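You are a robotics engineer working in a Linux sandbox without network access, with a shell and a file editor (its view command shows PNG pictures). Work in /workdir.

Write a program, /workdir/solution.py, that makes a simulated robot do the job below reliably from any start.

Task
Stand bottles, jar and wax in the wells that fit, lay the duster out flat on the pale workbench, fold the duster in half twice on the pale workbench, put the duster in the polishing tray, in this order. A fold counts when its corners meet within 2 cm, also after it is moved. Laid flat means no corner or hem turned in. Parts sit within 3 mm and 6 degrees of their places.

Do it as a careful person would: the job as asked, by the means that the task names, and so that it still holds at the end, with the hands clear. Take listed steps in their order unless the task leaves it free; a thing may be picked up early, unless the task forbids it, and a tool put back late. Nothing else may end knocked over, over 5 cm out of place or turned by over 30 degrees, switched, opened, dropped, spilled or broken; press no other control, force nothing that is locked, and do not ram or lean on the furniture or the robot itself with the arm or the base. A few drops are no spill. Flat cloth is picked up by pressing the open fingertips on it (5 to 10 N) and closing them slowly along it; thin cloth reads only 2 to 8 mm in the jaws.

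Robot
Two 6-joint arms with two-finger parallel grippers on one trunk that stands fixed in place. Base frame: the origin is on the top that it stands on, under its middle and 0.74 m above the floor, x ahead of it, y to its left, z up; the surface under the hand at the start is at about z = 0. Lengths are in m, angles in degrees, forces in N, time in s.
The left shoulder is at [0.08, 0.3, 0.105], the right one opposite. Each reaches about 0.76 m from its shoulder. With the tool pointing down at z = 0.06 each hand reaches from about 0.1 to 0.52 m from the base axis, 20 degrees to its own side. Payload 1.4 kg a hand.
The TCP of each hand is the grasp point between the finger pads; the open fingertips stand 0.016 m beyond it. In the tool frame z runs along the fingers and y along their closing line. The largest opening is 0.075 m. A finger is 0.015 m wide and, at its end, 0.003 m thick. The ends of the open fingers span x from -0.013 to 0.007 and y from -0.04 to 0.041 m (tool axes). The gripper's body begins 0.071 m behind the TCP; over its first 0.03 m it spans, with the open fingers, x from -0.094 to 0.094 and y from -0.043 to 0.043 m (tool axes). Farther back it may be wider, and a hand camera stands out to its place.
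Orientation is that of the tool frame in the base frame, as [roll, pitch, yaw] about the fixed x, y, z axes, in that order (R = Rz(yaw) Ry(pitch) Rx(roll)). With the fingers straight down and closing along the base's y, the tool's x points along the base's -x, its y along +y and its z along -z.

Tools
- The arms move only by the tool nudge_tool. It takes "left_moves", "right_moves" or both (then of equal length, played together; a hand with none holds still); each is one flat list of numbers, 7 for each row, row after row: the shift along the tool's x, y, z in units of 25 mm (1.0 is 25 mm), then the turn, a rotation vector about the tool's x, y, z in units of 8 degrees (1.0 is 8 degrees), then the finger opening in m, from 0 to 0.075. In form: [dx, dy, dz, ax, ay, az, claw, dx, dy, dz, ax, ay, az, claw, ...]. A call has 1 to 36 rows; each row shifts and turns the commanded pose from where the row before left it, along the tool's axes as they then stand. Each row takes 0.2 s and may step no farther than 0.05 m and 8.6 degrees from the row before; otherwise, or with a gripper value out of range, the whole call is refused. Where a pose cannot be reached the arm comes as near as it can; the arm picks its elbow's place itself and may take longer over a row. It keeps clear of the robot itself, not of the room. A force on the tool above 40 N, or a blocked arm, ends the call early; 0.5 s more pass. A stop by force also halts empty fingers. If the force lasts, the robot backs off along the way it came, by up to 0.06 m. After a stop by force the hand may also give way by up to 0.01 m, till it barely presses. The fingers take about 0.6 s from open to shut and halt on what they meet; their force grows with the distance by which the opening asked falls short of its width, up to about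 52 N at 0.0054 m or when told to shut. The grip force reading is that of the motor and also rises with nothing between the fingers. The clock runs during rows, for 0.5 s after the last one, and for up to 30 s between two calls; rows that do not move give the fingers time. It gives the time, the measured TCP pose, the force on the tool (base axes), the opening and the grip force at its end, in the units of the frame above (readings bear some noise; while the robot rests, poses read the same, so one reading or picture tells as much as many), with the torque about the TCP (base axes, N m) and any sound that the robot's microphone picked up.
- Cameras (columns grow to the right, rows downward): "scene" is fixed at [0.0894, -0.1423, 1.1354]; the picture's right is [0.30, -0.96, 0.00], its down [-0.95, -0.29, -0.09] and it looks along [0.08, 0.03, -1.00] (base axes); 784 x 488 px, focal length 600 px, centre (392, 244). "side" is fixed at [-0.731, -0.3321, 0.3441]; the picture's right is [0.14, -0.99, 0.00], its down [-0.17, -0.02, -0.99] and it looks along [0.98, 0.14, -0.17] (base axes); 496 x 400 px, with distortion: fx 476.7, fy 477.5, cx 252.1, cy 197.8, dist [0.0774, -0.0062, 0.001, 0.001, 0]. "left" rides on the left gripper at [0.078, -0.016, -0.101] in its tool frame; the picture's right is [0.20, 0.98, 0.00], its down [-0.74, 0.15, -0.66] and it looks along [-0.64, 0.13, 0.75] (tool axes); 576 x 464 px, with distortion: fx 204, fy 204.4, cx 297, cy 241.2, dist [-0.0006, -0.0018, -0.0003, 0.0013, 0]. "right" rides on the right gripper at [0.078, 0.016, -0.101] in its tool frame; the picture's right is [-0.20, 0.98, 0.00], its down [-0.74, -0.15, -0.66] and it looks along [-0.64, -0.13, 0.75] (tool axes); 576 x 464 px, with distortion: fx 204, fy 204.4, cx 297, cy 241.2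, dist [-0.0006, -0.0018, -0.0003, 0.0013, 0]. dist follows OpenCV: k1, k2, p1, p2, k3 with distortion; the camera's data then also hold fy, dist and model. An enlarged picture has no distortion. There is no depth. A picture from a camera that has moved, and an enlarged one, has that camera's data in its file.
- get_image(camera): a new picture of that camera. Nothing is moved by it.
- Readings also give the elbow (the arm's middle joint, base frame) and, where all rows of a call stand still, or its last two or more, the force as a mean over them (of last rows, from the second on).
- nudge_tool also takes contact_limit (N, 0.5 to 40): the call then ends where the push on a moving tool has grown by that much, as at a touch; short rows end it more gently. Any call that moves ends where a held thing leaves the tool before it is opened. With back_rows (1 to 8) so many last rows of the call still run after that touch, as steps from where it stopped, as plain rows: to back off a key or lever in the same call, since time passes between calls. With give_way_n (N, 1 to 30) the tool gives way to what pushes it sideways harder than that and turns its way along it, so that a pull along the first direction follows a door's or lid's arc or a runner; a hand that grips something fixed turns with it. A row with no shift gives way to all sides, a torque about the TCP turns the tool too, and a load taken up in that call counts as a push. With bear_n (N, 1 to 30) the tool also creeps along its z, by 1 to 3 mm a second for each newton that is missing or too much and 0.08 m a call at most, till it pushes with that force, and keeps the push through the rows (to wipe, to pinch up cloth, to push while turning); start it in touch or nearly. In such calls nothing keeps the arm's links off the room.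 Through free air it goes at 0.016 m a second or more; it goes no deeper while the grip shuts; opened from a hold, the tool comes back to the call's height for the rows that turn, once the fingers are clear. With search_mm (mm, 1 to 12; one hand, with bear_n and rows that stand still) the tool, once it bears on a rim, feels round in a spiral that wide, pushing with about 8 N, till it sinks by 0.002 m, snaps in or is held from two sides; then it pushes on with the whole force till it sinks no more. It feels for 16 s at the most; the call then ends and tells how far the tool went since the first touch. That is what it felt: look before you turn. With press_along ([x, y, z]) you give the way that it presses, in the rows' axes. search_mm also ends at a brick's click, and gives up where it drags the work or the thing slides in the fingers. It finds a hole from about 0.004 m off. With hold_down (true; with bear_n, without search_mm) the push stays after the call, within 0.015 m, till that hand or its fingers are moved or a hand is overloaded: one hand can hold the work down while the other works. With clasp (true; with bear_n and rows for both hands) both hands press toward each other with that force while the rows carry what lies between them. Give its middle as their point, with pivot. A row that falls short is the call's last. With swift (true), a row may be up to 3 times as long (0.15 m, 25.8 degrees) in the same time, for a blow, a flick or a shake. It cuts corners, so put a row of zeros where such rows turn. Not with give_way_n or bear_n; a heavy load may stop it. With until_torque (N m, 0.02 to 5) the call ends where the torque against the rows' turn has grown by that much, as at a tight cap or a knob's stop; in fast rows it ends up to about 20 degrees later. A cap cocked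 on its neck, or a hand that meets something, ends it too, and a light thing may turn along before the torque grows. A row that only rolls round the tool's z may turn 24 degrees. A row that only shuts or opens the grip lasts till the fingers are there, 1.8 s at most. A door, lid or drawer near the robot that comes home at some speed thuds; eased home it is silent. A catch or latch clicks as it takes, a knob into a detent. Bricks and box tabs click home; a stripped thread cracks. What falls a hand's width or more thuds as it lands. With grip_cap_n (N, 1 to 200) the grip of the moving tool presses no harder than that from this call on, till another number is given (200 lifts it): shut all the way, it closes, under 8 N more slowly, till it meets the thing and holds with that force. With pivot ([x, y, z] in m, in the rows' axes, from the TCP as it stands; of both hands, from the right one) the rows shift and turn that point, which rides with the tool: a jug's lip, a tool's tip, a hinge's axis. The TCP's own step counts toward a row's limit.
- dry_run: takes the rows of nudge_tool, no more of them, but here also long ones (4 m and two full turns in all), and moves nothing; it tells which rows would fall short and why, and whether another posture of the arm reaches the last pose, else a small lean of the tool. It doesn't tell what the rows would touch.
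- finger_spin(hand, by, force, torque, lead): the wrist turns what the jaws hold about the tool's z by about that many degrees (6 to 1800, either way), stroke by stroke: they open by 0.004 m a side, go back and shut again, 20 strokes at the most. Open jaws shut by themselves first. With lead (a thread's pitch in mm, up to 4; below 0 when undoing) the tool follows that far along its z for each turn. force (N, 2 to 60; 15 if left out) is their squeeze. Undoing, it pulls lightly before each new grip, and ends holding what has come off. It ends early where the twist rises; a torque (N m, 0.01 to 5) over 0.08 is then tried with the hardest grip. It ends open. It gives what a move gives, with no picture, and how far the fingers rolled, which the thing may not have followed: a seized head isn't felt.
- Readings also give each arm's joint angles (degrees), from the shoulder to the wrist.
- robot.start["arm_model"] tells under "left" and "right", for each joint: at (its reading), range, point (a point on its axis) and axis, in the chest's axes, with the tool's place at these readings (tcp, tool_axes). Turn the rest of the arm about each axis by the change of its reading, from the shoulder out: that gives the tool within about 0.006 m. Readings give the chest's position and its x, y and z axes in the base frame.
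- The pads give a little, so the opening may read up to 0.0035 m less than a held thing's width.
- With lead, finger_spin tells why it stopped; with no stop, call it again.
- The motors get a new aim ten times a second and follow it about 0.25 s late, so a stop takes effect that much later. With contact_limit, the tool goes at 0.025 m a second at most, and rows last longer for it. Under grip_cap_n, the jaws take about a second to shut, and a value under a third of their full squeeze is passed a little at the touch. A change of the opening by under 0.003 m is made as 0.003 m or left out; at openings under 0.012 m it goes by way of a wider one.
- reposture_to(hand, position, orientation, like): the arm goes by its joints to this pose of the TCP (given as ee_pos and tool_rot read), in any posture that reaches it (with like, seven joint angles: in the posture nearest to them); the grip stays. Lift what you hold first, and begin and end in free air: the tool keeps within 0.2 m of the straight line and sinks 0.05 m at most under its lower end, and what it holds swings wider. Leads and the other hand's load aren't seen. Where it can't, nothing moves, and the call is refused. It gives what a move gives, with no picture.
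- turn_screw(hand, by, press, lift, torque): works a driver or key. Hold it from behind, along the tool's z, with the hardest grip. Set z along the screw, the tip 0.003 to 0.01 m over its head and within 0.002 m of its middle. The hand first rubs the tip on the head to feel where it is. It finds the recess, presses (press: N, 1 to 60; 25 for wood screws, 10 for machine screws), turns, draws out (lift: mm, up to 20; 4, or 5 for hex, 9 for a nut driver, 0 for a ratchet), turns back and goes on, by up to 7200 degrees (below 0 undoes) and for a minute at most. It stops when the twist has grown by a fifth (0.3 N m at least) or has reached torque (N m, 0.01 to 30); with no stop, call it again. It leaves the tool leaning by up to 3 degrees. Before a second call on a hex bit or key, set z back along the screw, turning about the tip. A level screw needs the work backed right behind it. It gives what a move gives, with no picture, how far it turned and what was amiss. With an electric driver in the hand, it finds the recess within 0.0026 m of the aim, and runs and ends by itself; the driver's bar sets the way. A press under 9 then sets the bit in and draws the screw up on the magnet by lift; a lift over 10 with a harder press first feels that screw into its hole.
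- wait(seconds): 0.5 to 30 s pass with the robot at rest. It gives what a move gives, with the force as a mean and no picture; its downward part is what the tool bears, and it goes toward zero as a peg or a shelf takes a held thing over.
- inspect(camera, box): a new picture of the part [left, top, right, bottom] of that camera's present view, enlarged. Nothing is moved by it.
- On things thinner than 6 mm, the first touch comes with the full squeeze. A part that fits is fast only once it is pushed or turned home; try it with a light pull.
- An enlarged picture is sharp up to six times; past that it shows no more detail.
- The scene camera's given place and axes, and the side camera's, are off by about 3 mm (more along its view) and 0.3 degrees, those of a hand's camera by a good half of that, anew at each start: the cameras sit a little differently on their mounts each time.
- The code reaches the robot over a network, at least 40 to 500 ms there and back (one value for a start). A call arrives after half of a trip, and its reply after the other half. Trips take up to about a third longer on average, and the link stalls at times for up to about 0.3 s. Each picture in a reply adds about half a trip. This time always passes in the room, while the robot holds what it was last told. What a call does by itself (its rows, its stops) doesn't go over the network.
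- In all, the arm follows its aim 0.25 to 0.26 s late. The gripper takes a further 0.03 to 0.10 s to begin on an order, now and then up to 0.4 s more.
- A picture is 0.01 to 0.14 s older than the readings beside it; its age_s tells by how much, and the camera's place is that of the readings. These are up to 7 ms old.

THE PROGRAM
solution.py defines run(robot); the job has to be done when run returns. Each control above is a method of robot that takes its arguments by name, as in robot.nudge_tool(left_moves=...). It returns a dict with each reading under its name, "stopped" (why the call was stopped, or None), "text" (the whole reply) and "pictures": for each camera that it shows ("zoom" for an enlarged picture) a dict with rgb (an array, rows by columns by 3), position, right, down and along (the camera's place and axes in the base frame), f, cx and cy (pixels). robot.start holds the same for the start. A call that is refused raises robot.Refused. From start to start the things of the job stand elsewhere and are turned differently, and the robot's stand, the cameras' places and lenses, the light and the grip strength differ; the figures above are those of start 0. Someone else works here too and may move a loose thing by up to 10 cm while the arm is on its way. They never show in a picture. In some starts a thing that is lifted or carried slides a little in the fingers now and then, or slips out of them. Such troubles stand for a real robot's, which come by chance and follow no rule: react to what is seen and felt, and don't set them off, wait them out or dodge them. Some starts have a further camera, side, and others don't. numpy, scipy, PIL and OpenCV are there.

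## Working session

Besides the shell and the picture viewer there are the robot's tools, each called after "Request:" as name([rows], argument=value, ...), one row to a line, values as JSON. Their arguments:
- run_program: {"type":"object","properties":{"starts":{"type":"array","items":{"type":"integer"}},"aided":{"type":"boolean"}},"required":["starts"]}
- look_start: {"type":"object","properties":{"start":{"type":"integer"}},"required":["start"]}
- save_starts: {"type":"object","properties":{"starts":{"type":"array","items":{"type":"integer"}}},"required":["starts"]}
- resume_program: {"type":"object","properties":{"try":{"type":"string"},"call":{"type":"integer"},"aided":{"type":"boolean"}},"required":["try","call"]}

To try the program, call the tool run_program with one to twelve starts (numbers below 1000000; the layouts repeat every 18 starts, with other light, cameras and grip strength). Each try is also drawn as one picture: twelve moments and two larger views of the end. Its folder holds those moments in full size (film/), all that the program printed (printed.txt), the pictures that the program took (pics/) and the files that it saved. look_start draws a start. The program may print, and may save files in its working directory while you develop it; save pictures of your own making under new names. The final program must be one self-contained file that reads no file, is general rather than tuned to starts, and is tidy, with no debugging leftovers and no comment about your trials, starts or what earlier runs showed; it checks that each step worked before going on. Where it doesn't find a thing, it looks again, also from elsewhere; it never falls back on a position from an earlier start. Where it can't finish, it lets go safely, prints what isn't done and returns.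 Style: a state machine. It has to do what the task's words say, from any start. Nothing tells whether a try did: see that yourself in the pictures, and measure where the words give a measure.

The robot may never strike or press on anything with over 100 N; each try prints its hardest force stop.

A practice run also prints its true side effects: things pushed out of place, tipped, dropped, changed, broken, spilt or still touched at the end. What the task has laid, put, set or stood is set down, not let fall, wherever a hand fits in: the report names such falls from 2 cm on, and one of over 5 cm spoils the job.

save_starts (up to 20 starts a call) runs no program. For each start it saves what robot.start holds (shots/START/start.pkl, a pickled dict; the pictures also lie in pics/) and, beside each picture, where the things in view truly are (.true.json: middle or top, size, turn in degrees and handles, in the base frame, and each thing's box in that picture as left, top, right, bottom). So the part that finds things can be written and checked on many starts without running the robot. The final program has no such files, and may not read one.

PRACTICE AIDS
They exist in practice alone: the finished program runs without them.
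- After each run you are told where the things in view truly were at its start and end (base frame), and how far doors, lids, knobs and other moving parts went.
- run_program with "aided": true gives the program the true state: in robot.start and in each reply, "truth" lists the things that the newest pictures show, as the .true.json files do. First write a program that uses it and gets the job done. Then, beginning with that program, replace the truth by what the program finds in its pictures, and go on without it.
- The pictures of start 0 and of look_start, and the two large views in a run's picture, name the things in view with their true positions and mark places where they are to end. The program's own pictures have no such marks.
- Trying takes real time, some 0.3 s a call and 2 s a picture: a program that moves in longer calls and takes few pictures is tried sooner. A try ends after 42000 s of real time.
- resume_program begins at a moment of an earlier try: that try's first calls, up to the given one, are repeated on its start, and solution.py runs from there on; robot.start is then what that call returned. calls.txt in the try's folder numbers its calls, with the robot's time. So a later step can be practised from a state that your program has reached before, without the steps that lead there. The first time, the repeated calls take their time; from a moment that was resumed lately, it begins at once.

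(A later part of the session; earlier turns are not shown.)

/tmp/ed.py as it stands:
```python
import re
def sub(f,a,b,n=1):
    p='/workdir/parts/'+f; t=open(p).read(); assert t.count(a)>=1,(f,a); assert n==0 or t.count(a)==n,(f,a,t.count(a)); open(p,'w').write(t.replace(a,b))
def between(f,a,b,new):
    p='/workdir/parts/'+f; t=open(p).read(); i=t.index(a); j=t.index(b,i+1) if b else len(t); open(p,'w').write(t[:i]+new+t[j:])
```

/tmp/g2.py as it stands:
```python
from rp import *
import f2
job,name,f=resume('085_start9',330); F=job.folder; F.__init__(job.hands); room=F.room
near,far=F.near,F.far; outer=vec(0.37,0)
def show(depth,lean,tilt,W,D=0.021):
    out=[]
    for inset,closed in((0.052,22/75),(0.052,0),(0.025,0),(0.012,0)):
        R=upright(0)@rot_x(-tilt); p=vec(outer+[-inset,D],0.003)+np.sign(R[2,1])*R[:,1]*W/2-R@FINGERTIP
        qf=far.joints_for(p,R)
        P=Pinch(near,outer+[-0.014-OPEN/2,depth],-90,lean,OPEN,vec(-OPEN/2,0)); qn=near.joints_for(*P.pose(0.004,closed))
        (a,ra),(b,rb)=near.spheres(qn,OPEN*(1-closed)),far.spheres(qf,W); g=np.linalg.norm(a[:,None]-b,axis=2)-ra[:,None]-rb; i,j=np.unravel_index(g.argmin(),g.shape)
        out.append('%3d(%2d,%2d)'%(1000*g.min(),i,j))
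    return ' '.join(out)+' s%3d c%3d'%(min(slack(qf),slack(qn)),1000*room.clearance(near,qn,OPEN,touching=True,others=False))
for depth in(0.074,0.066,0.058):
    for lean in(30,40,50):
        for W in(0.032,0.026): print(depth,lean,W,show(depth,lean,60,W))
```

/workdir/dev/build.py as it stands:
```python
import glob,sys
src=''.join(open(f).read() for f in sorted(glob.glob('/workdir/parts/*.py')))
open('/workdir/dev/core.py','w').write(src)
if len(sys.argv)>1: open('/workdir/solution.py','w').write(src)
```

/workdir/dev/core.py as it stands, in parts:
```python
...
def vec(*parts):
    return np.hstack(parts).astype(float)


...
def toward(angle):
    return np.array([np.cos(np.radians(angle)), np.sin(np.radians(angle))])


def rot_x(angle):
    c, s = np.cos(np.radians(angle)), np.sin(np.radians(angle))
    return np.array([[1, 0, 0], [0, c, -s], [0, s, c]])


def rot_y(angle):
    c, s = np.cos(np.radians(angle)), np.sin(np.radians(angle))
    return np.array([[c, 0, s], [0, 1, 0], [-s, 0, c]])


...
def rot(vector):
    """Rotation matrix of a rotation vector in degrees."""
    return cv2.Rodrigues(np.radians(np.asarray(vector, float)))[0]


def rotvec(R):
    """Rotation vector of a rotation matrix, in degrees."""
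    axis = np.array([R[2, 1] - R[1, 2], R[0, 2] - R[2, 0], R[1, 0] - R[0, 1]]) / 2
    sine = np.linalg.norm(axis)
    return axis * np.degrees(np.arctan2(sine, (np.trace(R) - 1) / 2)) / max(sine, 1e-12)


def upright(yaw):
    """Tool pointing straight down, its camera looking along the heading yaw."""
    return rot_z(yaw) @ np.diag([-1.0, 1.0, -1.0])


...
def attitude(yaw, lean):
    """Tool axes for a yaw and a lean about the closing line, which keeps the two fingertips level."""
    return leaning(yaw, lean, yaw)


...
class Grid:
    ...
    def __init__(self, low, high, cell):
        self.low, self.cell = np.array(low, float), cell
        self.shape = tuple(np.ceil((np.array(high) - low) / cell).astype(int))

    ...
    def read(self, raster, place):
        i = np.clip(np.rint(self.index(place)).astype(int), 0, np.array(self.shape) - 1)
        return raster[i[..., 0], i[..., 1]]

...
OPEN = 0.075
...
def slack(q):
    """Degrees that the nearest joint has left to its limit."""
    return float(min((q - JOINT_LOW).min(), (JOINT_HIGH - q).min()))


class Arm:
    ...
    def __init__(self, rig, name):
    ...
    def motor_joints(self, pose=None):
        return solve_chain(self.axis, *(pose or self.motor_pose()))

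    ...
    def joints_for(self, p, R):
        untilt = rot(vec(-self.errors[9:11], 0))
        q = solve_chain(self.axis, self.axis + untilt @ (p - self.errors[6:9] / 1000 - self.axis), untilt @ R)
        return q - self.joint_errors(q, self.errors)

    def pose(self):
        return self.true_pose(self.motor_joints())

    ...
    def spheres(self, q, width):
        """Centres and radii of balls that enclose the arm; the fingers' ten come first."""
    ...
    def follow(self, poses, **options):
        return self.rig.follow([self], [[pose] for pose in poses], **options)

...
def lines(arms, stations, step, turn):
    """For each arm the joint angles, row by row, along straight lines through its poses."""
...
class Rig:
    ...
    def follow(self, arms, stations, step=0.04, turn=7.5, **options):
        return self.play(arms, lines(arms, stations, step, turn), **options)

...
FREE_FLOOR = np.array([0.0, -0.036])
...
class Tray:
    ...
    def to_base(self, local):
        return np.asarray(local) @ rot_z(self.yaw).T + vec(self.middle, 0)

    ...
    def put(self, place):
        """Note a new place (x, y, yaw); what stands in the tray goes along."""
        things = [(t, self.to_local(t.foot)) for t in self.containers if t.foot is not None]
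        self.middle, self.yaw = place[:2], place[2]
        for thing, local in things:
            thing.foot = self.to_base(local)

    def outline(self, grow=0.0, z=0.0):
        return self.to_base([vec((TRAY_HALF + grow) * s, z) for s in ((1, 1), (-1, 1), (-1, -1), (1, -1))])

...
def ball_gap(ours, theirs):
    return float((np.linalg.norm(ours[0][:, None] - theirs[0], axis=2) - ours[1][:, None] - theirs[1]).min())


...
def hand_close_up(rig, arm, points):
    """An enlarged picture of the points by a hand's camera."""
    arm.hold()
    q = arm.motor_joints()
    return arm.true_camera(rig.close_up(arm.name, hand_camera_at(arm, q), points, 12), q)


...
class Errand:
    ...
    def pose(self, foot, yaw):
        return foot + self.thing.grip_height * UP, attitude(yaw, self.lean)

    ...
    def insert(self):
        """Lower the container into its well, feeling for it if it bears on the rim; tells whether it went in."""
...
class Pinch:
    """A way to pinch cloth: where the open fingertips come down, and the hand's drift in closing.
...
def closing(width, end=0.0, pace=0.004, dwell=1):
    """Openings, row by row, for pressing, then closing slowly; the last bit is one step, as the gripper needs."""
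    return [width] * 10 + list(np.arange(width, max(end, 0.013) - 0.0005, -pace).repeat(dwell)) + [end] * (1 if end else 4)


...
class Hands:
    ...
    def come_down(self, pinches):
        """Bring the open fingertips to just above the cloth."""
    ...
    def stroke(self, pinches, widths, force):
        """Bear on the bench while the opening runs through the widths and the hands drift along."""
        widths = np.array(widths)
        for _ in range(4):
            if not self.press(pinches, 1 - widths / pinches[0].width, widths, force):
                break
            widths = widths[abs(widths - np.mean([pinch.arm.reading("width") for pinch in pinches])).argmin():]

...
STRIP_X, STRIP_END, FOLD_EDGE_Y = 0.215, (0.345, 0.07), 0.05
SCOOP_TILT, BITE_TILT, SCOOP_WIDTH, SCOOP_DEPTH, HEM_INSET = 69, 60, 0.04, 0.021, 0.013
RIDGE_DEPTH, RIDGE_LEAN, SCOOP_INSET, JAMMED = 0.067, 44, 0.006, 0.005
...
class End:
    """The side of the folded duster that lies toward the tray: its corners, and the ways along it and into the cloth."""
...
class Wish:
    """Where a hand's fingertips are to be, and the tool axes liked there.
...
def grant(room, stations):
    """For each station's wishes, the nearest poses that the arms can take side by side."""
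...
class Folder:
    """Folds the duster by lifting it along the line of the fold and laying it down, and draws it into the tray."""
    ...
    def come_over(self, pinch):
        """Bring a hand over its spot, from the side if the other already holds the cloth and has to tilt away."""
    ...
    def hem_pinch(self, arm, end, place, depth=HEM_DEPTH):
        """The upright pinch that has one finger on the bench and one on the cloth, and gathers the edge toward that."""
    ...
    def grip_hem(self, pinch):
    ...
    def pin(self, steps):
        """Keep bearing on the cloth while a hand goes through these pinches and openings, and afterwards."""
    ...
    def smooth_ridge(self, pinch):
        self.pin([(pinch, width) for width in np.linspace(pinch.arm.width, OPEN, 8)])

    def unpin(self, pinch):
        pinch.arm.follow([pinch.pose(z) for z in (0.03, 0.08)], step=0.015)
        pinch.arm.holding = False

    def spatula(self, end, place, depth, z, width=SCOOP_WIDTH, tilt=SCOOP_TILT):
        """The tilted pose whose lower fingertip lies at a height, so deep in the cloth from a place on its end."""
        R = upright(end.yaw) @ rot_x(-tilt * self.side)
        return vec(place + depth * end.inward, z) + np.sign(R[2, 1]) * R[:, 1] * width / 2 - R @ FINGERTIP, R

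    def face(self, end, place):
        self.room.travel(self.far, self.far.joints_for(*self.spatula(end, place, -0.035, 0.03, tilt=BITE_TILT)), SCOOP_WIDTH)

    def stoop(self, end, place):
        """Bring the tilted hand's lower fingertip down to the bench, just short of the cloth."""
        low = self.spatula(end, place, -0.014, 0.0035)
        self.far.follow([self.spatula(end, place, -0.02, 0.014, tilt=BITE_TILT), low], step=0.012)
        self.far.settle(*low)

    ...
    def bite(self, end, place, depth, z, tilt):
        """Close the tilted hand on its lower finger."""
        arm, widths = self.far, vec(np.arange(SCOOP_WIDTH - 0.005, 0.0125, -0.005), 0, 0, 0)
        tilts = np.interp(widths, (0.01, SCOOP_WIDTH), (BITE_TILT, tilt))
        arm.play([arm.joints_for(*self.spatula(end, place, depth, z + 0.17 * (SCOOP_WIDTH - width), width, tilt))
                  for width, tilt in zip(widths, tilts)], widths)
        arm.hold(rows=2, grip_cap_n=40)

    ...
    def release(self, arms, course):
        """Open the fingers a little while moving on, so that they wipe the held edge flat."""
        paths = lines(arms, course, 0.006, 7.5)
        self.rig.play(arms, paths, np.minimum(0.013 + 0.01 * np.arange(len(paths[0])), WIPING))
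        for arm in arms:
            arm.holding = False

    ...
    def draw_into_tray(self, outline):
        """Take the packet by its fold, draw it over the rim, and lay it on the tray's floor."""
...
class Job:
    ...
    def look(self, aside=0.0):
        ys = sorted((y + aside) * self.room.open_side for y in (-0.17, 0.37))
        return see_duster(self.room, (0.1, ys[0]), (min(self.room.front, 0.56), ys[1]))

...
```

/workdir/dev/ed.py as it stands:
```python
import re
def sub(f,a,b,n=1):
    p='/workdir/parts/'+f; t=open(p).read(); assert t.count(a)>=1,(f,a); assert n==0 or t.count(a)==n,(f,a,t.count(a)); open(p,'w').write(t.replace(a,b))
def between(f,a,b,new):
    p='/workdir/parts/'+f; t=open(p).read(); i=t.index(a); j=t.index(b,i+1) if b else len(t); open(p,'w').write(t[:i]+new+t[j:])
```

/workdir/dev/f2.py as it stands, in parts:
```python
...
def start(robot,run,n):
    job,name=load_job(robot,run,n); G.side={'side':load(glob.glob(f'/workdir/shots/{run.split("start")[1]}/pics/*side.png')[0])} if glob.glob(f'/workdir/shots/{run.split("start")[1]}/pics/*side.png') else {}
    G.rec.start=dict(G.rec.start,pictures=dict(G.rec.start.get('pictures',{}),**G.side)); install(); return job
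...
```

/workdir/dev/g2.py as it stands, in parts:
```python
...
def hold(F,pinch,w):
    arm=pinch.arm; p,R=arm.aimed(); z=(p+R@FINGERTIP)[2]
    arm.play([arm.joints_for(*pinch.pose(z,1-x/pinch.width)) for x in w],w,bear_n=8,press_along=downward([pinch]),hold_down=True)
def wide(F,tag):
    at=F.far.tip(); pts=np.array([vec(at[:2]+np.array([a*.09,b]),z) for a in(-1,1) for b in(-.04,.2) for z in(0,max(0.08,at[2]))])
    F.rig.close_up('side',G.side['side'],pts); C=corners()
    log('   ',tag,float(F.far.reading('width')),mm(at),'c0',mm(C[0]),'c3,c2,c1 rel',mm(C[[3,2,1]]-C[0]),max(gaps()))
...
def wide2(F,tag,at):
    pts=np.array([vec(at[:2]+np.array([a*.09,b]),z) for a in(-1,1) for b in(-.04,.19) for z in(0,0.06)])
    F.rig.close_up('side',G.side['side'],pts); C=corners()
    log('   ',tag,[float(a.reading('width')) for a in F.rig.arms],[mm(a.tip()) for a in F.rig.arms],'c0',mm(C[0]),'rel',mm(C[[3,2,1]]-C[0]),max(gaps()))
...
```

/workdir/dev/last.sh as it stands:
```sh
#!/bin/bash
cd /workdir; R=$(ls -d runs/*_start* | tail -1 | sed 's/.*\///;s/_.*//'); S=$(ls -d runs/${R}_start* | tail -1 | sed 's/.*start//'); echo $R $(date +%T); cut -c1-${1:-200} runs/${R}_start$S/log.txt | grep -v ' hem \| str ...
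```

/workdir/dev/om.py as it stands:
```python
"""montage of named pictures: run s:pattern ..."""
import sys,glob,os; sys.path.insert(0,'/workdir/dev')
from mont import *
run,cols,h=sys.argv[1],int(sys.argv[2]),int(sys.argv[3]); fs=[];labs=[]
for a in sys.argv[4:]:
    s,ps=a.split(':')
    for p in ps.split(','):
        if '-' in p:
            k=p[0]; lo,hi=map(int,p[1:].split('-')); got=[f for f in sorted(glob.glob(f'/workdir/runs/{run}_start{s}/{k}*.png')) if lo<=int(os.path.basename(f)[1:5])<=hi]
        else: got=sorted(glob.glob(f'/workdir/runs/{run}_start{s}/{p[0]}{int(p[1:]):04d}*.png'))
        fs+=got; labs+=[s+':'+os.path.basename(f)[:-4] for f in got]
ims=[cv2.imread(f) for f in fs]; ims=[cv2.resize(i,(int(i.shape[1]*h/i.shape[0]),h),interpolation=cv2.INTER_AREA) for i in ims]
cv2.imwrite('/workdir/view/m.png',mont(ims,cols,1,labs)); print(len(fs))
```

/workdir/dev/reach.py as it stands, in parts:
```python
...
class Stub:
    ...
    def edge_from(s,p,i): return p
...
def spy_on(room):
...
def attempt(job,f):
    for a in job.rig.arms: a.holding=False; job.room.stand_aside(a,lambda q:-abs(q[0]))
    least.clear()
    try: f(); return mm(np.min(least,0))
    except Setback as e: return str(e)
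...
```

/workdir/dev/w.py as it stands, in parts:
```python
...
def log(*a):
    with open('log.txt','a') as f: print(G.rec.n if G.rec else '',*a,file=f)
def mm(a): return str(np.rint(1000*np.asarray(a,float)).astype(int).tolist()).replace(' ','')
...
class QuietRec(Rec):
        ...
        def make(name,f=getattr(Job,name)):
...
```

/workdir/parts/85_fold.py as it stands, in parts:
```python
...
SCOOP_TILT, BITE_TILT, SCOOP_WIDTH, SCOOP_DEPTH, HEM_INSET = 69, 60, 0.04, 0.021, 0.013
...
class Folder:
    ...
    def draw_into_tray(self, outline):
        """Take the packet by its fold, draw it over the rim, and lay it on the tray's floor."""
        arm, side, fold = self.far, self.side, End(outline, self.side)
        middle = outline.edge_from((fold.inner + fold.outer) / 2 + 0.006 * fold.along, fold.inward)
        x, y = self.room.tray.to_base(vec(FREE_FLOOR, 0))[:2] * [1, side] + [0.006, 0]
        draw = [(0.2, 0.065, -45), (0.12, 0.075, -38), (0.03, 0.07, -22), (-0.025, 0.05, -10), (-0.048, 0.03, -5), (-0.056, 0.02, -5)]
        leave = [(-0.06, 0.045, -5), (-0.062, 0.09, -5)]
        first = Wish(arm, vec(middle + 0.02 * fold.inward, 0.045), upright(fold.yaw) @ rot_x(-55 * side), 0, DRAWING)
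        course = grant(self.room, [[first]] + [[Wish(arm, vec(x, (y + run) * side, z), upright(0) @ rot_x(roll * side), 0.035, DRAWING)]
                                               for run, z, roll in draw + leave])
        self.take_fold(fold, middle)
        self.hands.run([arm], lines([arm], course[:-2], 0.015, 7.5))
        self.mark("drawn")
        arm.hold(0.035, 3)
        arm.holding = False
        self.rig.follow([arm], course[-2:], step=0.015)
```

```bash
cd /workdir; cat > dev/g3.py <<'E'
from w import *
import g2
def take_fold(F,fold,middle,D=0.042,width=0.052,enter=0.014,depth=0.03,look=True):
    near,far,side=F.near,F.far,F.side
    see=(lambda tag:g2.wide2(F,tag,middle)) if look else (lambda tag:log(tag,mm(ball_gap(*(a.spheres(a.motor_joints(a.aim),a.width) for a in F.rig.arms)))))
    P=[Pinch(near,middle+D*fold.inward,fold.yaw-90*side,lean,OPEN) for lean in np.linspace(0,RIDGE_LEAN,9)]
    F.hands.come_down(P[:1]); F.hands.stroke(P[:1],closing(OPEN,width,0.0033,2),8)
    F.pin([(p,width) for p in P]); see('ridge')
    F.face(fold,middle)
    if look: hand_close_up(F.rig,far,np.array([vec(middle+a*0.06*fold.along,z) for a in(-1,1) for z in(-0.02,0.04)]))
    F.stoop(fold,middle)
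    far.follow([F.spatula(fold,middle,enter,0.0035)],step=0.006); see('entered')
    F.smooth_ridge(P[-1]); see('smooth')
    far.follow([F.spatula(fold,middle,depth,0.005)],step=0.004); see('deep')
    F.bite(fold,middle,depth,0.006,SCOOP_TILT); far.hold(grip_cap_n=200); far.holding=True; see('bit')
    F.unpin(P[-1]); see('shut')
E
cat > /tmp/t.py <<'E'
from reach import *
import g3
job,fake=make(9); room=job.room; s=room.open_side; job.tray.put(vec(0.28,-0.285*s,90)); job.folder=F=Folder(job.hands); fake.thick=0.0026
spy_on(room); gx=job.tray.to_base(vec(FREE_FLOOR,0))[0]
for D in (0.035,0.045):
  for x in (0.245,0.315):
    o=Stub(vec(x,s*(FOLD_EDGE_Y+.089)),(.178,.178),0); fold=End(o,s)
    open('log.txt','w'); print(D,x,attempt(job,lambda:g3.take_fold(F,fold,(fold.inner+fold.outer)/2,D,look=False)),[l.split()[1:] for l in open('log.txt')])
E
dev/py /tmp/t.py
```

```text
0.035 0.245 [28,12,13,13] [['ridge', '346'], ['entered', '20'], ['smooth', '28'], ['deep', '13'], ['bit', '24'], ['shut', '39']]
0.035 0.315 [58,12,13,13] [['ridge', '376'], ['entered', '20'], ['smooth', '28'], ['deep', '13'], ['bit', '24'], ['shut', '39']]
0.045 0.245 [28,12,23,13] [['ridge', '356'], ['entered', '27'], ['smooth', '35'], ['deep', '23'], ['bit', '32'], ['shut', '47']]
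0.045 0.315 [58,12,23,13] [['ridge', '385'], ['entered', '27'], ['smooth', '35'], ['deep', '23'], ['bit', '32'], ['shut', '47']]
```

```bash
cd /workdir; cat > solution.py <<'E'
import sys; sys.path.insert(0,'/workdir/dev')
from w import *
import f2,g2,g3
def run(robot):
    job=f2.start(robot,'117_start9',400); job.folder.__init__(job.hands); F=job.folder
    Folder.mark=lambda F,tag: g2.wide(F,tag); Folder.take_fold=lambda F,f,m: g3.take_fold(F,f,m,0.045,0.052,0.014,0.028)
    F.draw_into_tray(job.look()); g2.wide(F,'end')
E
python3 dev/build.py
```

```text
(no output)
```

Request:
resume_program(try="117_start9", call=400, aided=true)

```text
start 9: the program crashed; ended at 814 s after 28 calls; force stops 0; side effects: none; picture: runs/138_start9/film.png
truly, at the start (base frame, m): polishing tray middle [0.243, -0.012, 0.014], turned 29.0 degrees; shellac bottle middle [0.284, 0.028, 0.054], turned 29.0 degrees; oil bottle middle [0.244, -0.119, 0.046], turned 29.0 degrees; pumice jar middle [0.323, -0.065, 0.034], turned 29.0 degrees; wax stick middle [0.201, -0.029, 0.044], turned 29.0 degrees; duster middle [0.294, 0.571, 0.017], its own corners [[0.241, 0.458, 0.001], [0.215, 0.587, 0.001], [0.411, 0.645, 0.001], [0.406, 0.59, 0.001]], 27% lying open; pale workbench top [0.16, 0.345, 0.0], turned -90.0 degrees; polishing tray top [0.26, -0.043, 0.006], turned 29.0 degrees
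truly, at the end (base frame, m): polishing tray middle [0.279, -0.295, 0.014], turned 90.0 degrees; shellac bottle middle [0.162, -0.38, 0.054], turned 61.0 degrees; oil bottle middle [0.162, -0.325, 0.046], turned 78.0 degrees; pumice jar middle [0.162, -0.265, 0.034], turned 86.0 degrees; wax stick middle [0.162, -0.205, 0.044], turned 97.0 degrees; duster middle [0.307, 0.087, 0.004], its own corners [[0.4, 0.164, 0.001], [0.389, 0.155, 0.013], [0.397, 0.168, 0.002], [0.399, 0.159, 0.002]], 25% lying open; pale workbench top [0.16, 0.345, 0.0], turned -90.0 degrees; polishing tray top [0.315, -0.295, 0.006], turned 90.0 degrees
Traceback (most recent call last):
  File "solution.py", line 7, in run
    F.draw_into_tray(job.look()); g2.wide(F,'end')
    ~~~~~~~~~~~~~~~~^^^^^^^^^^^^
  File "/workdir/dev/core.py", line 2286, in draw_into_tray
    self.hands.run([arm], lines([arm], course[:-2], 0.015, 7.5))
    ~~~~~~~~~~~~~~^^^^^^^^^^^^^^^^^^^^^^^^^^^^^^^^^^^^^^^^^^^^^^
  File "/workdir/dev/core.py", line 1687, in run
    raise Setback(stopped or "the duster slipped out of the fingers")
core.Setback: the duster slipped out of the fingers
```

```bash
cd /workdir; dev/last.sh 200 v405-470 4 200
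```

```text
138 22:06:04
402 see [[401,170,1],[391,162,13],[399,175,3],[401,165,2]] 0.27 top 0.018 share 0.25 [175,179,175,173] stray 4 [2,3,4,1] whole 1 [17, 5, 5, 18, 15, 10]
410     ridge [0.0509, 0.0186] ['[311,48,8]', '[517,-217,300]'] c0 [402,165,1] rel [[-1,-6,1],[-2,4,2],[-11,-10,12]] 19
417     entered [0.0509, 0.0397] ['[311,47,7]', '[305,26,23]'] c0 [403,164,1] rel [[-1,-6,1],[-3,3,2],[-11,-10,12]] 19
419     smooth [0.0749, 0.0397] ['[316,42,8]', '[305,26,23]'] c0 [402,162,1] rel [[-1,-5,1],[-2,4,2],[-11,-9,12]] 18
421     deep [0.0749, 0.0397] ['[315,42,8]', '[309,39,24]'] c0 [400,164,1] rel [[-1,-6,1],[-2,3,2],[-10,-10,12]] 18
425     bit [0.0749, 0.0] ['[315,42,8]', '[307,34,15]'] c0 [400,164,1] rel [[-1,-6,1],[-2,3,2],[-10,-10,12]] 18
427     shut [0.0749, 0.0] ['[311,48,71]', '[307,34,15]'] c0 [400,164,1] rel [[-1,-5,1],[-3,4,2],[-11,-9,12]] 18
7
```

View /workdir/view/m.png

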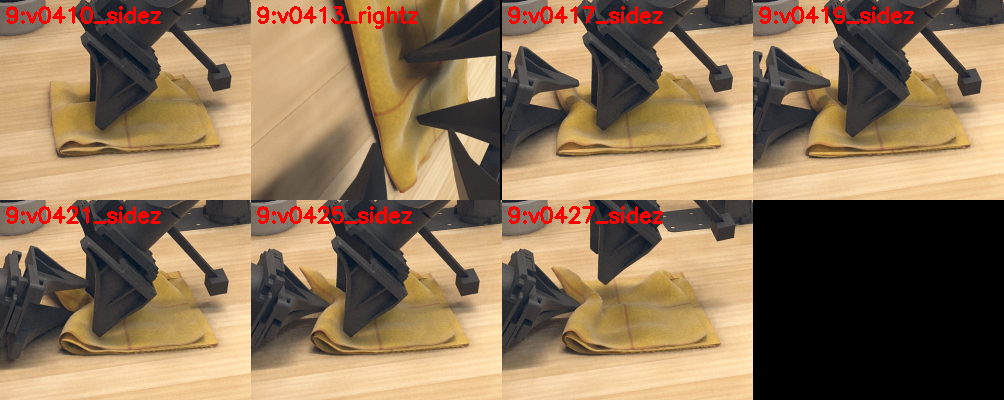

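```bash
cd /workdir
cat >> dev/g3.py <<'E'
def free_tunnel(F,fold,middle,D=0.01,width=0.04,depth=0.035):
    near,far,side=F.near,F.far,F.side
    see=lambda tag:g2.wide2(F,tag,middle)
    p=Pinch(near,middle+D*fold.inward,fold.yaw-90*side,0,OPEN)
    F.hands.come_down([p]); F.hands.stroke([p],closing(OPEN,width,0.0033,2),8); see('ridge')
    near.follow([p.pose(0.02),p.pose(0.07)],step=0.01); see('left')
    F.face(fold,middle)
    hand_close_up(F.rig,far,np.array([vec(middle+a*0.06*fold.along,z) for a in(-1,1) for z in(-0.02,0.04)]))
    F.stoop(fold,middle)
    far.follow([F.spatula(fold,middle,0.012,0.0035)],step=0.006); see('entered')
    far.follow([F.spatula(fold,middle,depth,0.005)],step=0.004); see('deep')
    F.bite(fold,middle,depth,0.006,SCOOP_TILT); far.hold(grip_cap_n=200); far.holding=True; see('bit')
E
sed -i 's/g3.take_fold(F,f,m,0.045,0.052,0.014,0.028)/g3.free_tunnel(F,f,m)/' solution.py
```

```text
(no output)
```

Request:
resume_program(try="117_start9", call=400, aided=true)

```text
start 9: the program ran to its end; ended at 812 s after 31 calls; force stops 0; side effects: none; picture: runs/139_start9/film.png
truly, at the start (base frame, m): polishing tray middle [0.243, -0.012, 0.014], turned 29.0 degrees; shellac bottle middle [0.284, 0.028, 0.054], turned 29.0 degrees; oil bottle middle [0.244, -0.119, 0.046], turned 29.0 degrees; pumice jar middle [0.323, -0.065, 0.034], turned 29.0 degrees; wax stick middle [0.201, -0.029, 0.044], turned 29.0 degrees; duster middle [0.294, 0.571, 0.017], its own corners [[0.241, 0.458, 0.001], [0.215, 0.587, 0.001], [0.411, 0.645, 0.001], [0.406, 0.59, 0.001]], 27% lying open; pale workbench top [0.16, 0.345, 0.0], turned -90.0 degrees; polishing tray top [0.26, -0.043, 0.006], turned 29.0 degrees
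truly, at the end (base frame, m): polishing tray middle [0.279, -0.295, 0.014], turned 90.0 degrees; shellac bottle middle [0.162, -0.38, 0.054], turned 61.0 degrees; oil bottle middle [0.162, -0.325, 0.046], turned 78.0 degrees; pumice jar middle [0.162, -0.265, 0.034], turned 86.0 degrees; wax stick middle [0.162, -0.205, 0.044], turned 97.0 degrees; duster middle [0.326, -0.274, 0.009], its own corners [[0.413, -0.186, 0.007], [0.408, -0.218, 0.017], [0.41, -0.186, 0.009], [0.412, -0.19, 0.008]], 25% lying open; pale workbench top [0.16, 0.345, 0.0], turned -90.0 degrees; polishing tray top [0.315, -0.295, 0.006], turned 90.0 degrees
```

```bash
cd /workdir; dev/last.sh 200 v405-470 4 200
```

```text
139 22:11:21
402 see [[401,170,1],[391,162,13],[399,175,3],[401,165,2]] 0.27 top 0.018 share 0.25 [175,179,175,173] stray 4 [3,3,4,1] whole 1 [17, 5, 5, 18, 15, 10]
409     ridge [0.0406, 0.0186] ['[302,21,3]', '[517,-217,300]'] c0 [401,167,1] rel [[0,-5,1],[-2,4,2],[-10,-13,12]] 21
411     left [0.041, 0.0186] ['[307,15,63]', '[517,-217,300]'] c0 [402,169,1] rel [[-1,-5,1],[-3,4,2],[-11,-13,12]] 21
420     entered [0.041, 0.0397] ['[344,140,337]', '[305,24,23]'] c0 [401,171,1] rel [[0,-6,1],[-2,4,2],[-9,-14,12]] 21
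422     deep [0.041, 0.0397] ['[344,140,337]', '[308,46,24]'] c0 [403,179,1] rel [[-1,-5,1],[-3,4,2],[-10,-13,12]] 20
426     bit [0.041, 0.0019] ['[344,140,337]', '[309,41,14]'] c0 [403,180,1] rel [[-1,-5,1],[-2,5,2],[-10,-12,12]] 21
428     drawn 0.0016 [325,-346,20] c0 [413,-186,7] c3,c2,c1 rel [[-1,-4,1],[-2,0,2],[-6,-32,10]] 34
431     end 0.0346 [326,-354,87] c0 [413,-186,7] c3,c2,c1 rel [[-1,-4,1],[-3,0,2],[-5,-32,10]] 33
8
```

View /workdir/view/m.png

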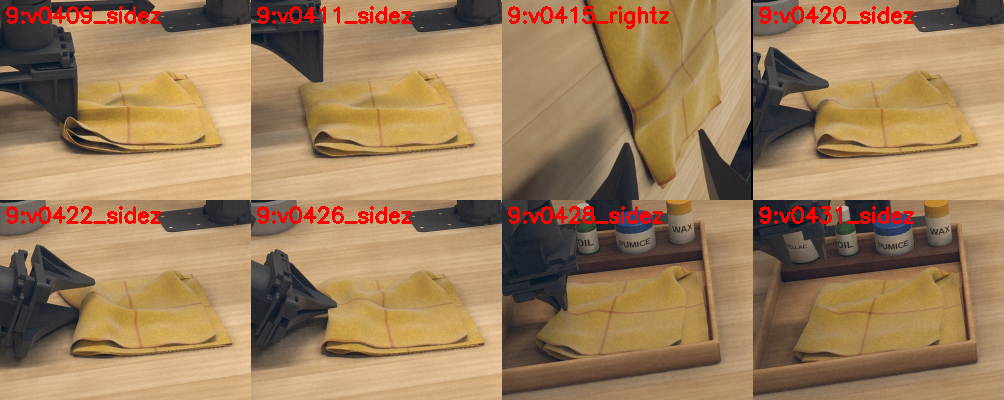

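```bash
cd /workdir
cat >> dev/g3.py <<'E'
def side_lift(F,fold,middle,flap=0.032,inset=0.018,roll=40,lift=0.035,depth=0.047,look=True):
    near,far,side=F.near,F.far,F.side
    see=(lambda tag:g2.wide2(F,tag,middle)) if look else (lambda tag:log(tag,mm(ball_gap(*(a.spheres(a.motor_joints(a.aim),a.width) for a in F.rig.arms)))))
    width=flap+0.009
    spot=fold.outline.edge_from(fold.inner+inset*fold.inward,fold.along)+(flap-width/2)*fold.along
    hem=Pinch(near,spot,fold.yaw-90*side,0,width,fold.along*width/2,HEM_STEP)
    R=rot(vec(toward(fold.yaw-90),0)*roll)@hem.R
    up,away,gone=grant(F.room,[[Wish(near,vec(hem.end-back*fold.along,z),R,0.02,STEADY)] for back,z in((0.005,lift),(0.04,lift+0.01),(0.04,lift+0.07))])
    if not look: log('off',np.round(rotvec(R.T@up[0][1])),'z',np.round(R[:,2],2))
    F.come_over(hem); F.grip_hem(hem); see('gripped')
    F.hands.run([near],lines([near],[up],0.01,7.5)); see('lifted')
    F.face(fold,middle)
    if look: hand_close_up(F.rig,far,np.array([vec(middle+a*0.1*fold.along,z) for a in(-1,1) for z in(-0.02,0.05)]))
    far.follow([F.spatula(fold,middle,d,0.006,tilt=BITE_TILT) for d in(-0.01,depth)],step=0.01); see('in')
    near.hold(0.02,3); near.holding=False; near.follow(away+gone,step=0.012); see('free')
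    F.bite(fold,middle,depth,0.006,BITE_TILT); far.hold(grip_cap_n=200); far.holding=True; see('bit')
E
cat > /tmp/t.py <<'E'
from reach import *
import g3
job,fake=make(9); room=job.room; s=room.open_side; job.tray.put(vec(0.28,-0.285*s,90)); job.folder=F=Folder(job.hands); fake.thick=0.0026
spy_on(room); gx=job.tray.to_base(vec(FREE_FLOOR,0))[0]
for roll in (25,40):
  for x in (0.245,0.315):
    o=Stub(vec(x,s*(FOLD_EDGE_Y+.089)),(.178,.178),0); fold=End(o,s)
    open('log.txt','w'); print(roll,x,attempt(job,lambda:g3.side_lift(F,fold,(fold.inner+fold.outer)/2,roll=roll,look=False)),[' '.join(l.split()[1:]) for l in open('log.txt')])
E
dev/py /tmp/t.py
```

```text
25 0.245 [68,17,-17,13] ['off [0. 0. 0.] z [ 0.42 -0. -0.91]', 'gripped 209', 'lifted 181', 'in -17', 'free 31', 'bit 45']
25 0.315 [62,17,-17,13] ['off [0. 0. 0.] z [ 0.42 0. -0.91]', 'gripped 235', 'lifted 214', 'in -17', 'free 29', 'bit 43']
40 0.245 [68,17,-24,6] ['off [ 9. -5. 1.] z [ 0.64 -0. -0.77]', 'gripped 209', 'lifted 195', 'in -24', 'free 24', 'bit 37']
40 0.315 [62,17,-19,13] ['off [0. 0. 0.] z [ 0.64 0. -0.77]', 'gripped 235', 'lifted 191', 'in -16', 'free 30', 'bit 42']
```

```bash
cd /workdir; cat > /tmp/t.py <<'E'
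from reach import *
job,fake=make(9); room=job.room; s=room.open_side; job.folder=F=Folder(job.hands)
def pair(a,b):
    d=np.linalg.norm(a[0][:,None]-b[0],axis=2)-a[1][:,None]-b[1]; i,j=np.unravel_index(d.argmin(),d.shape); return int(1000*d.min()),int(i),int(j)
for x in (0.245,0.315):
  o=Stub(vec(x,s*(FOLD_EDGE_Y+.089)),(.178,.178),0); fold=End(o,s); mid=(fold.inner+fold.outer)/2+0.006*fold.along
  for depth in(0.03,0.047):
   fb=F.far.spheres(F.far.joints_for(*F.spatula(fold,mid,depth,0.006,tilt=BITE_TILT)),SCOOP_WIDTH)
   for yaw in(-90,90):
    for inset in(0.018,0.04):
      out=[]
      for roll,lean in((0,0),(25,0),(40,0),(25,25),(40,25),(25,45)):
        R=rot_y(-roll)@rot_x(-lean*s)@upright(yaw); tip=vec(fold.inner+inset*fold.inward+0.027*fold.along,0.035)
        q=F.near.joints_for(tip-R@FINGERTIP,R); out.append((*pair(F.near.spheres(q,0.005),fb),int(slack(q))))
      print(x,depth,yaw,inset,out)
E
dev/py /tmp/t.py
```

```text
0.245 0.03 -90 0.018 [(-27, 8, 14, 23), (-31, 9, 14, 33), (-22, 9, 14, 35), (7, 9, 14, 22), (11, 9, 14, 16), (40, 9, 14, 5)]
0.245 0.03 -90 0.04 [(-12, 8, 14, 24), (-13, 9, 14, 33), (-10, 9, 14, 36), (26, 9, 14, 19), (29, 9, 14, 13), (50, 1, 1, 3)]
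0.245 0.03 90 0.018 [(29, 14, 14, -34), (17, 14, 14, -52), (22, 14, 14, -64), (49, 2, 1, -31), (55, 2, 1, -34), (44, 2, 1, -17)]
0.245 0.03 90 0.04 [(29, 14, 14, -30), (16, 14, 14, -50), (21, 14, 14, -64), (50, 2, 1, -27), (53, 0, 1, -32), (48, 2, 1, -9)]
0.245 0.047 -90 0.018 [(-16, 8, 14, 23), (-18, 9, 14, 33), (-14, 9, 14, 35), (-4, 9, 14, 22), (1, 9, 14, 16), (26, 9, 14, 5)]
0.245 0.047 -90 0.04 [(-26, 8, 14, 24), (-29, 9, 14, 33), (-21, 9, 14, 36), (11, 9, 14, 19), (15, 9, 14, 13), (45, 9, 14, 3)]
0.245 0.047 90 0.018 [(21, 14, 19, -34), (23, 14, 14, -52), (27, 14, 14, -64), (46, 14, 14, -31), (51, 14, 14, -34), (39, 6, 1, -17)]
0.245 0.047 90 0.04 [(29, 14, 14, -30), (16, 14, 14, -50), (21, 14, 14, -64), (49, 2, 1, -27), (54, 2, 1, -32), (45, 2, 1, -9)]
0.315 0.03 -90 0.018 [(-27, 8, 14, 22), (-31, 9, 14, 38), (-22, 9, 14, 41), (7, 9, 14, 26), (11, 9, 14, 16), (40, 9, 14, 10)]
0.315 0.03 -90 0.04 [(-12, 8, 14, 23), (-13, 9, 14, 40), (-10, 9, 14, 36), (26, 9, 14, 22), (29, 9, 14, 12), (50, 1, 1, 9)]
0.315 0.03 90 0.018 [(25, 14, 19, -21), (17, 14, 14, -33), (22, 14, 14, -39), (49, 2, 1, -14), (55, 2, 1, -13), (44, 2, 1, -4)]
0.315 0.03 90 0.04 [(29, 14, 14, -18), (16, 14, 14, -29), (21, 14, 14, -36), (50, 2, 1, -9), (53, 0, 1, -9), (48, 2, 1, 1)]
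0.315 0.047 -90 0.018 [(-16, 8, 14, 22), (-18, 9, 14, 38), (-14, 9, 14, 41), (-4, 9, 14, 26), (1, 9, 14, 16), (26, 9, 14, 10)]
0.315 0.047 -90 0.04 [(-26, 8, 14, 23), (-29, 9, 14, 40), (-21, 9, 14, 36), (11, 9, 14, 22), (15, 9, 14, 12), (45, 9, 14, 9)]
0.315 0.047 90 0.018 [(13, 14, 19, -21), (23, 14, 14, -33), (27, 14, 14, -39), (46, 14, 14, -14), (51, 14, 14, -13), (39, 6, 1, -4)]
0.315 0.047 90 0.04 [(29, 14, 14, -18), (16, 14, 14, -29), (21, 14, 14, -36), (49, 2, 1, -9), (54, 2, 1, -9), (45, 2, 1, 1)]
```

```bash
cd /workdir; python3 - <<'E'
s=open('dev/g3.py').read()
s=s.replace("flap=0.032,inset=0.018,roll=40,lift=0.035,depth=0.047,look=True","flap=0.032,inset=0.03,roll=30,lean=30,lift=0.04,enter=0.024,depth=0.047,look=True")
s=s.replace("R=rot(vec(toward(fold.yaw-90),0)*roll)@hem.R","R=rot(vec(toward(fold.yaw-90),0)*roll)@attitude(hem.yaw,lean)")
s=s.replace("for d in(-0.01,depth)],step=0.01); see('in')","for d in(-0.01,enter)],step=0.01); see('in')")
s=s.replace("see('free')\n","see('free')\n    far.follow([F.spatula(fold,middle,depth,0.006,tilt=BITE_TILT)],step=0.005); see('deep')\n")
open('dev/g3.py','w').write(s)
E
cat > /tmp/t.py <<'E'
from reach import *
import g3
job,fake=make(9); room=job.room; s=room.open_side; job.tray.put(vec(0.28,-0.285*s,90)); job.folder=F=Folder(job.hands); fake.thick=0.0026
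spy_on(room); gx=job.tray.to_base(vec(FREE_FLOOR,0))[0]
for roll in (30,):
  for x in (0.245,0.315):
    o=Stub(vec(x,s*(FOLD_EDGE_Y+.089)),(.178,.178),0); fold=End(o,s)
    open('log.txt','w'); print(roll,x,attempt(job,lambda:g3.side_lift(F,fold,(fold.inner+fold.outer)/2+[.006,0],roll=roll,look=False)),[' '.join(l.split()[1:]) for l in open('log.txt')])
E
dev/py /tmp/t.py; sed -i 's/g3.free_tunnel(F,f,m)/g3.side_lift(F,f,m)/' solution.py
python3 - <<'E'
import sys; sys.path.insert(0,'/workdir/dev')
from ed import *
sub('85_fold.py',"(-0.025, 0.05, -10), (-0.048, 0.03, -5), (-0.056, 0.02, -5)]","(-0.015, 0.05, -10), (-0.032, 0.03, -5), (-0.038, 0.02, -5)]")
sub('85_fold.py',"leave = [(-0.06, 0.045, -5), (-0.062, 0.09, -5)]","leave = [(-0.046, 0.045, -5), (-0.05, 0.09, -5)]")
E
python3 dev/build.py
```

```text
30 0.245 [69,17,34,13] ['off [0. 0. 0.] z [ 0.43 -0.5 -0.75]', 'gripped 221', 'lifted 296', 'in 34', 'free 72', 'deep 50', 'bit 63']
30 0.315 [61,17,34,13] ['off [0. 0. 0.] z [ 0.43 -0.5 -0.75]', 'gripped 244', 'lifted 309', 'in 34', 'free 72', 'deep 50', 'bit 63']
```

Request:
resume_program(try="117_start9", call=400, aided=true)

```text
start 9: the program crashed; ended at 811 s after 32 calls; force stops 0; side effects: none; picture: runs/140_start9/film.png
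truly, at the start (base frame, m): polishing tray middle [0.243, -0.012, 0.014], turned 29.0 degrees; shellac bottle middle [0.284, 0.028, 0.054], turned 29.0 degrees; oil bottle middle [0.244, -0.119, 0.046], turned 29.0 degrees; pumice jar middle [0.323, -0.065, 0.034], turned 29.0 degrees; wax stick middle [0.201, -0.029, 0.044], turned 29.0 degrees; duster middle [0.294, 0.571, 0.017], its own corners [[0.241, 0.458, 0.001], [0.215, 0.587, 0.001], [0.411, 0.645, 0.001], [0.406, 0.59, 0.001]], 27% lying open; pale workbench top [0.16, 0.345, 0.0], turned -90.0 degrees; polishing tray top [0.26, -0.043, 0.006], turned 29.0 degrees
truly, at the end (base frame, m): polishing tray middle [0.279, -0.295, 0.014], turned 90.0 degrees; shellac bottle middle [0.162, -0.38, 0.054], turned 61.0 degrees; oil bottle middle [0.162, -0.325, 0.046], turned 78.0 degrees; pumice jar middle [0.162, -0.265, 0.034], turned 86.0 degrees; wax stick middle [0.162, -0.205, 0.044], turned 97.0 degrees; duster middle [0.287, 0.058, 0.004], its own corners [[0.397, 0.1, 0.001], [0.386, 0.105, 0.013], [0.399, 0.106, 0.002], [0.397, 0.097, 0.001]], 25% lying open; pale workbench top [0.16, 0.345, 0.0], turned -90.0 degrees; polishing tray top [0.315, -0.295, 0.006], turned 90.0 degrees
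Traceback (most recent call last):
  File "solution.py", line 7, in run
    F.draw_into_tray(job.look()); g2.wide(F,'end')
    ~~~~~~~~~~~~~~~~^^^^^^^^^^^^
  File "/workdir/dev/core.py", line 2286, in draw_into_tray
    self.hands.run([arm], lines([arm], course[:-2], 0.015, 7.5))
    ~~~~~~~~~~~~~~^^^^^^^^^^^^^^^^^^^^^^^^^^^^^^^^^^^^^^^^^^^^^^
  File "/workdir/dev/core.py", line 1687, in run
    raise Setback(stopped or "the duster slipped out of the fingers")
core.Setback: the duster slipped out of the fingers
```

```bash
cd /workdir; dev/last.sh 200 v405-470 4 200
```

```text
140 22:15:54
402 see [[401,170,1],[391,162,13],[399,175,3],[401,165,2]] 0.27 top 0.018 share 0.25 [175,179,175,173] stray 4 [3,3,4,1] whole 1 [17, 5, 5, 18, 15, 10]
408    ! stopped in row 22 (left hand): the held thing left the tool; the commanded pose is now the measured one
409    ! stopped in row 4 (left hand): the held thing left the tool; the commanded pose is now the measured one
410    ! stopped in row 6 (left hand): the held thing left the tool; the commanded pose is now the measured one
415     gripped [0.0026, 0.0186] ['[248,43,10]', '[517,-217,300]'] c0 [402,128,1] rel [[0,-2,0],[1,7,1],[-8,-8,12]] 20
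417     lifted [0.0026, 0.0186] ['[242,43,34]', '[517,-217,300]'] c0 [397,99,1] rel [[-1,-2,0],[2,6,1],[-9,-5,12]] 19
422     in [0.0026, 0.0397] ['[242,43,34]', '[307,39,23]'] c0 [397,99,1] rel [[0,-2,0],[2,7,1],[-9,-1,12]] 17
425     free [0.0205, 0.0397] ['[207,45,105]', '[308,39,24]'] c0 [397,100,1] rel [[0,-3,0],[2,6,1],[-9,0,12]] 16
427     deep [0.0205, 0.0397] ['[208,44,105]', '[310,60,23]'] c0 [397,100,1] rel [[0,-2,0],[2,6,1],[-10,3,12]] 16
431     bit [0.0205, 0.0] ['[208,44,105]', '[311,52,13]'] c0 [397,100,1] rel [[0,-3,0],[2,6,1],[-11,5,12]] 18
8
```

View /workdir/view/m.png

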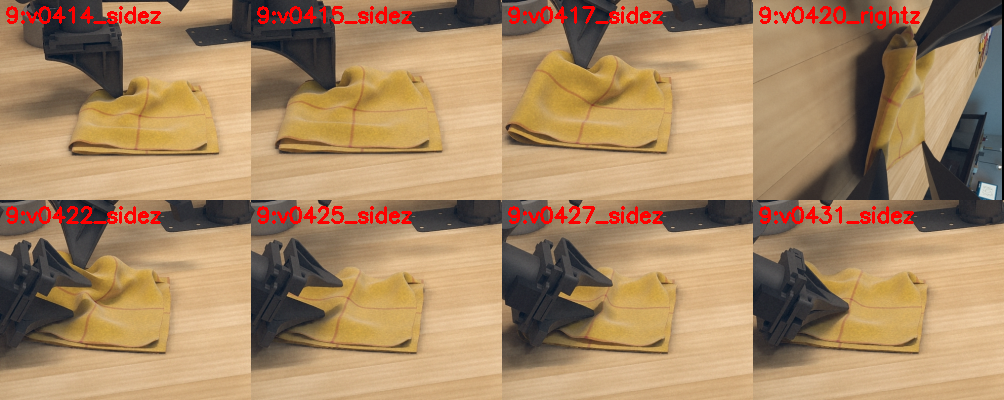

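```bash
cd /workdir; cat > /tmp/t.py <<'E'
from reach import *
job,fake=make(9); room=job.room; s=room.open_side; job.folder=F=Folder(job.hands)
def pair(a,b):
    d=np.linalg.norm(a[0][:,None]-b[0],axis=2)-a[1][:,None]-b[1]; i,j=np.unravel_index(d.argmin(),d.shape); return int(1000*d.min()),int(i),int(j)
x=0.315
o=Stub(vec(x,s*(FOLD_EDGE_Y+.089)),(.178,.178),0); fold=End(o,s); mid=(fold.inner+fold.outer)/2+0.006*fold.along
for depth in(0.015,0.025,0.047):
  for w in (0.04,0.025):
   fb=F.far.spheres(F.far.joints_for(*F.spatula(fold,mid,depth,0.006,w,tilt=BITE_TILT)),w)
   for flap in(0.032,0.047):
      out=[]
      for roll,lean in((0,0),(0,15),(0,30),(-15,15),(-15,30),(15,15),(-30,30)):
        R=attitude(0,lean)@rot_x(roll*s); tip=vec(fold.inner+flap*fold.inward+0.02*fold.along,0.04)
        q=F.near.joints_for(tip-R@FINGERTIP,R); out.append(pair(F.near.spheres(q,0.02),fb))
      print(depth,w,flap,out)
E
dev/py /tmp/t.py
```

```text
0.015 0.04 0.032 [(4, 8, 5), (25, 8, 5), (46, 10, 14), (15, 8, 5), (21, 10, 14), (35, 8, 5), (-4, 10, 14)]
0.015 0.04 0.047 [(13, 8, 5), (31, 8, 5), (51, 8, 5), (18, 8, 5), (34, 10, 14), (44, 8, 5), (10, 10, 14)]
0.015 0.025 0.032 [(19, 8, 5), (39, 8, 5), (52, 10, 14), (25, 8, 11), (27, 10, 14), (49, 6, 5), (1, 10, 14)]
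0.015 0.025 0.047 [(28, 8, 5), (45, 8, 5), (61, 6, 5), (31, 8, 5), (40, 10, 14), (57, 6, 5), (15, 10, 14)]
0.025 0.04 0.032 [(0, 8, 5), (23, 8, 5), (37, 10, 14), (13, 10, 14), (12, 10, 14), (30, 8, 5), (-12, 10, 14)]
0.025 0.04 0.047 [(7, 8, 5), (27, 8, 5), (48, 8, 5), (15, 8, 5), (25, 10, 14), (38, 8, 5), (0, 10, 14)]
0.025 0.025 0.032 [(15, 8, 5), (34, 8, 11), (43, 4, 14), (19, 8, 11), (18, 10, 14), (44, 8, 5), (-6, 10, 14)]
0.025 0.025 0.047 [(21, 8, 5), (40, 8, 5), (57, 10, 14), (28, 8, 5), (31, 10, 14), (51, 6, 5), (6, 10, 14)]
0.047 0.04 0.032 [(-4, 8, 11), (15, 8, 11), (18, 4, 14), (-3, 10, 14), (-4, 10, 14), (25, 8, 5), (-28, 10, 14)]
0.047 0.04 0.047 [(0, 8, 5), (22, 8, 5), (31, 10, 14), (7, 10, 14), (6, 10, 14), (28, 8, 5), (-18, 10, 14)]
0.047 0.025 0.032 [(1, 8, 11), (20, 4, 14), (21, 4, 14), (3, 10, 14), (2, 10, 14), (34, 8, 11), (-21, 10, 14)]
0.047 0.025 0.047 [(13, 8, 11), (30, 8, 11), (36, 4, 14), (14, 10, 14), (13, 10, 14), (42, 8, 5), (-12, 10, 14)]
```

```bash
cd /workdir; cat >> dev/g3.py <<'E'
def corner_lift(F,fold,middle,flap=0.032,inset=0.02,roll=0,lean=25,lift=0.04,enter=0.024,depth=0.047,look=True):
    near,far,side=F.near,F.far,F.side
    see=(lambda tag:g2.wide2(F,tag,middle)) if look else (lambda tag:log(tag,mm(ball_gap(*(a.spheres(a.motor_joints(a.aim),a.width) for a in F.rig.arms)))))
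    hem=F.hem_pinch(near,fold,fold.inner+inset*fold.along,flap)
    R=attitude(fold.yaw,lean)@rot_x(roll*side)
    up,down,away,gone=grant(F.room,[[Wish(near,vec(hem.end-back*fold.along-out*fold.inward,z),R,0.02,STEADY)] for back,out,z in((0,0,lift),(0,0,0.02),(0.025,0.025,0.025),(0.045,0.025,0.09))])
    F.come_over(hem); F.grip_hem(hem); see('gripped')
    F.hands.run([near],lines([near],[up],0.01,7.5)); see('lifted')
    F.face(fold,middle)
    if look: hand_close_up(F.rig,far,np.array([vec(middle+a*0.1*fold.along,z) for a in(-1,1) for z in(-0.02,0.05)]))
    far.follow([F.spatula(fold,middle,d,0.006,tilt=BITE_TILT) for d in(-0.01,enter)],step=0.01); see('in')
    near.follow(down,step=0.01); F.release([near],[away]); see('wiped'); near.follow(gone,step=0.015); see('free')
    far.follow([F.spatula(fold,middle,depth,0.006,tilt=BITE_TILT)],step=0.005); see('deep')
    F.bite(fold,middle,depth,0.006,BITE_TILT); far.hold(grip_cap_n=200); far.holding=True; see('bit')
E
sed -i 's/side_lift(F,fold,(fold.inner+fold.outer)\/2+\[.006,0\],roll=roll/XX/' /tmp/t.py; cat > /tmp/t.py <<'E'
from reach import *
import g3
job,fake=make(9); room=job.room; s=room.open_side; job.tray.put(vec(0.28,-0.285*s,90)); job.folder=F=Folder(job.hands); fake.thick=0.0026
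spy_on(room); gx=job.tray.to_base(vec(FREE_FLOOR,0))[0]
for flap in (.032,.047):
  for x in (0.245,0.315):
    o=Stub(vec(x,s*(FOLD_EDGE_Y+.089)),(.178,.178),0); fold=End(o,s)
    open('log.txt','w'); print(flap,x,attempt(job,lambda:g3.corner_lift(F,fold,(fold.inner+fold.outer)/2+[.006,0],flap,look=False)),[' '.join(l.split()[1:]) for l in open('log.txt')])
E
dev/py /tmp/t.py; sed -i 's/g3.side_lift(F,f,m)/g3.corner_lift(F,f,m)/' solution.py
```

```text
0.032 0.245 [69,17,23,13] ['gripped 253', 'lifted 251', 'in 38', 'wiped 23', 'free 42', 'deep 25', 'bit 33']
0.032 0.315 [61,17,15,9] ['gripped 271', 'lifted 269', 'in 38', 'wiped 15', 'free 35', 'deep 19', 'bit 30']
0.047 0.245 [69,17,32,13] ['gripped 264', 'lifted 266', 'in 45', 'wiped 34', 'free 51', 'deep 32', 'bit 44']
0.047 0.315 [61,17,29,13] ['gripped 283', 'lifted 280', 'in 45', 'wiped 30', 'free 48', 'deep 29', 'bit 41']
```

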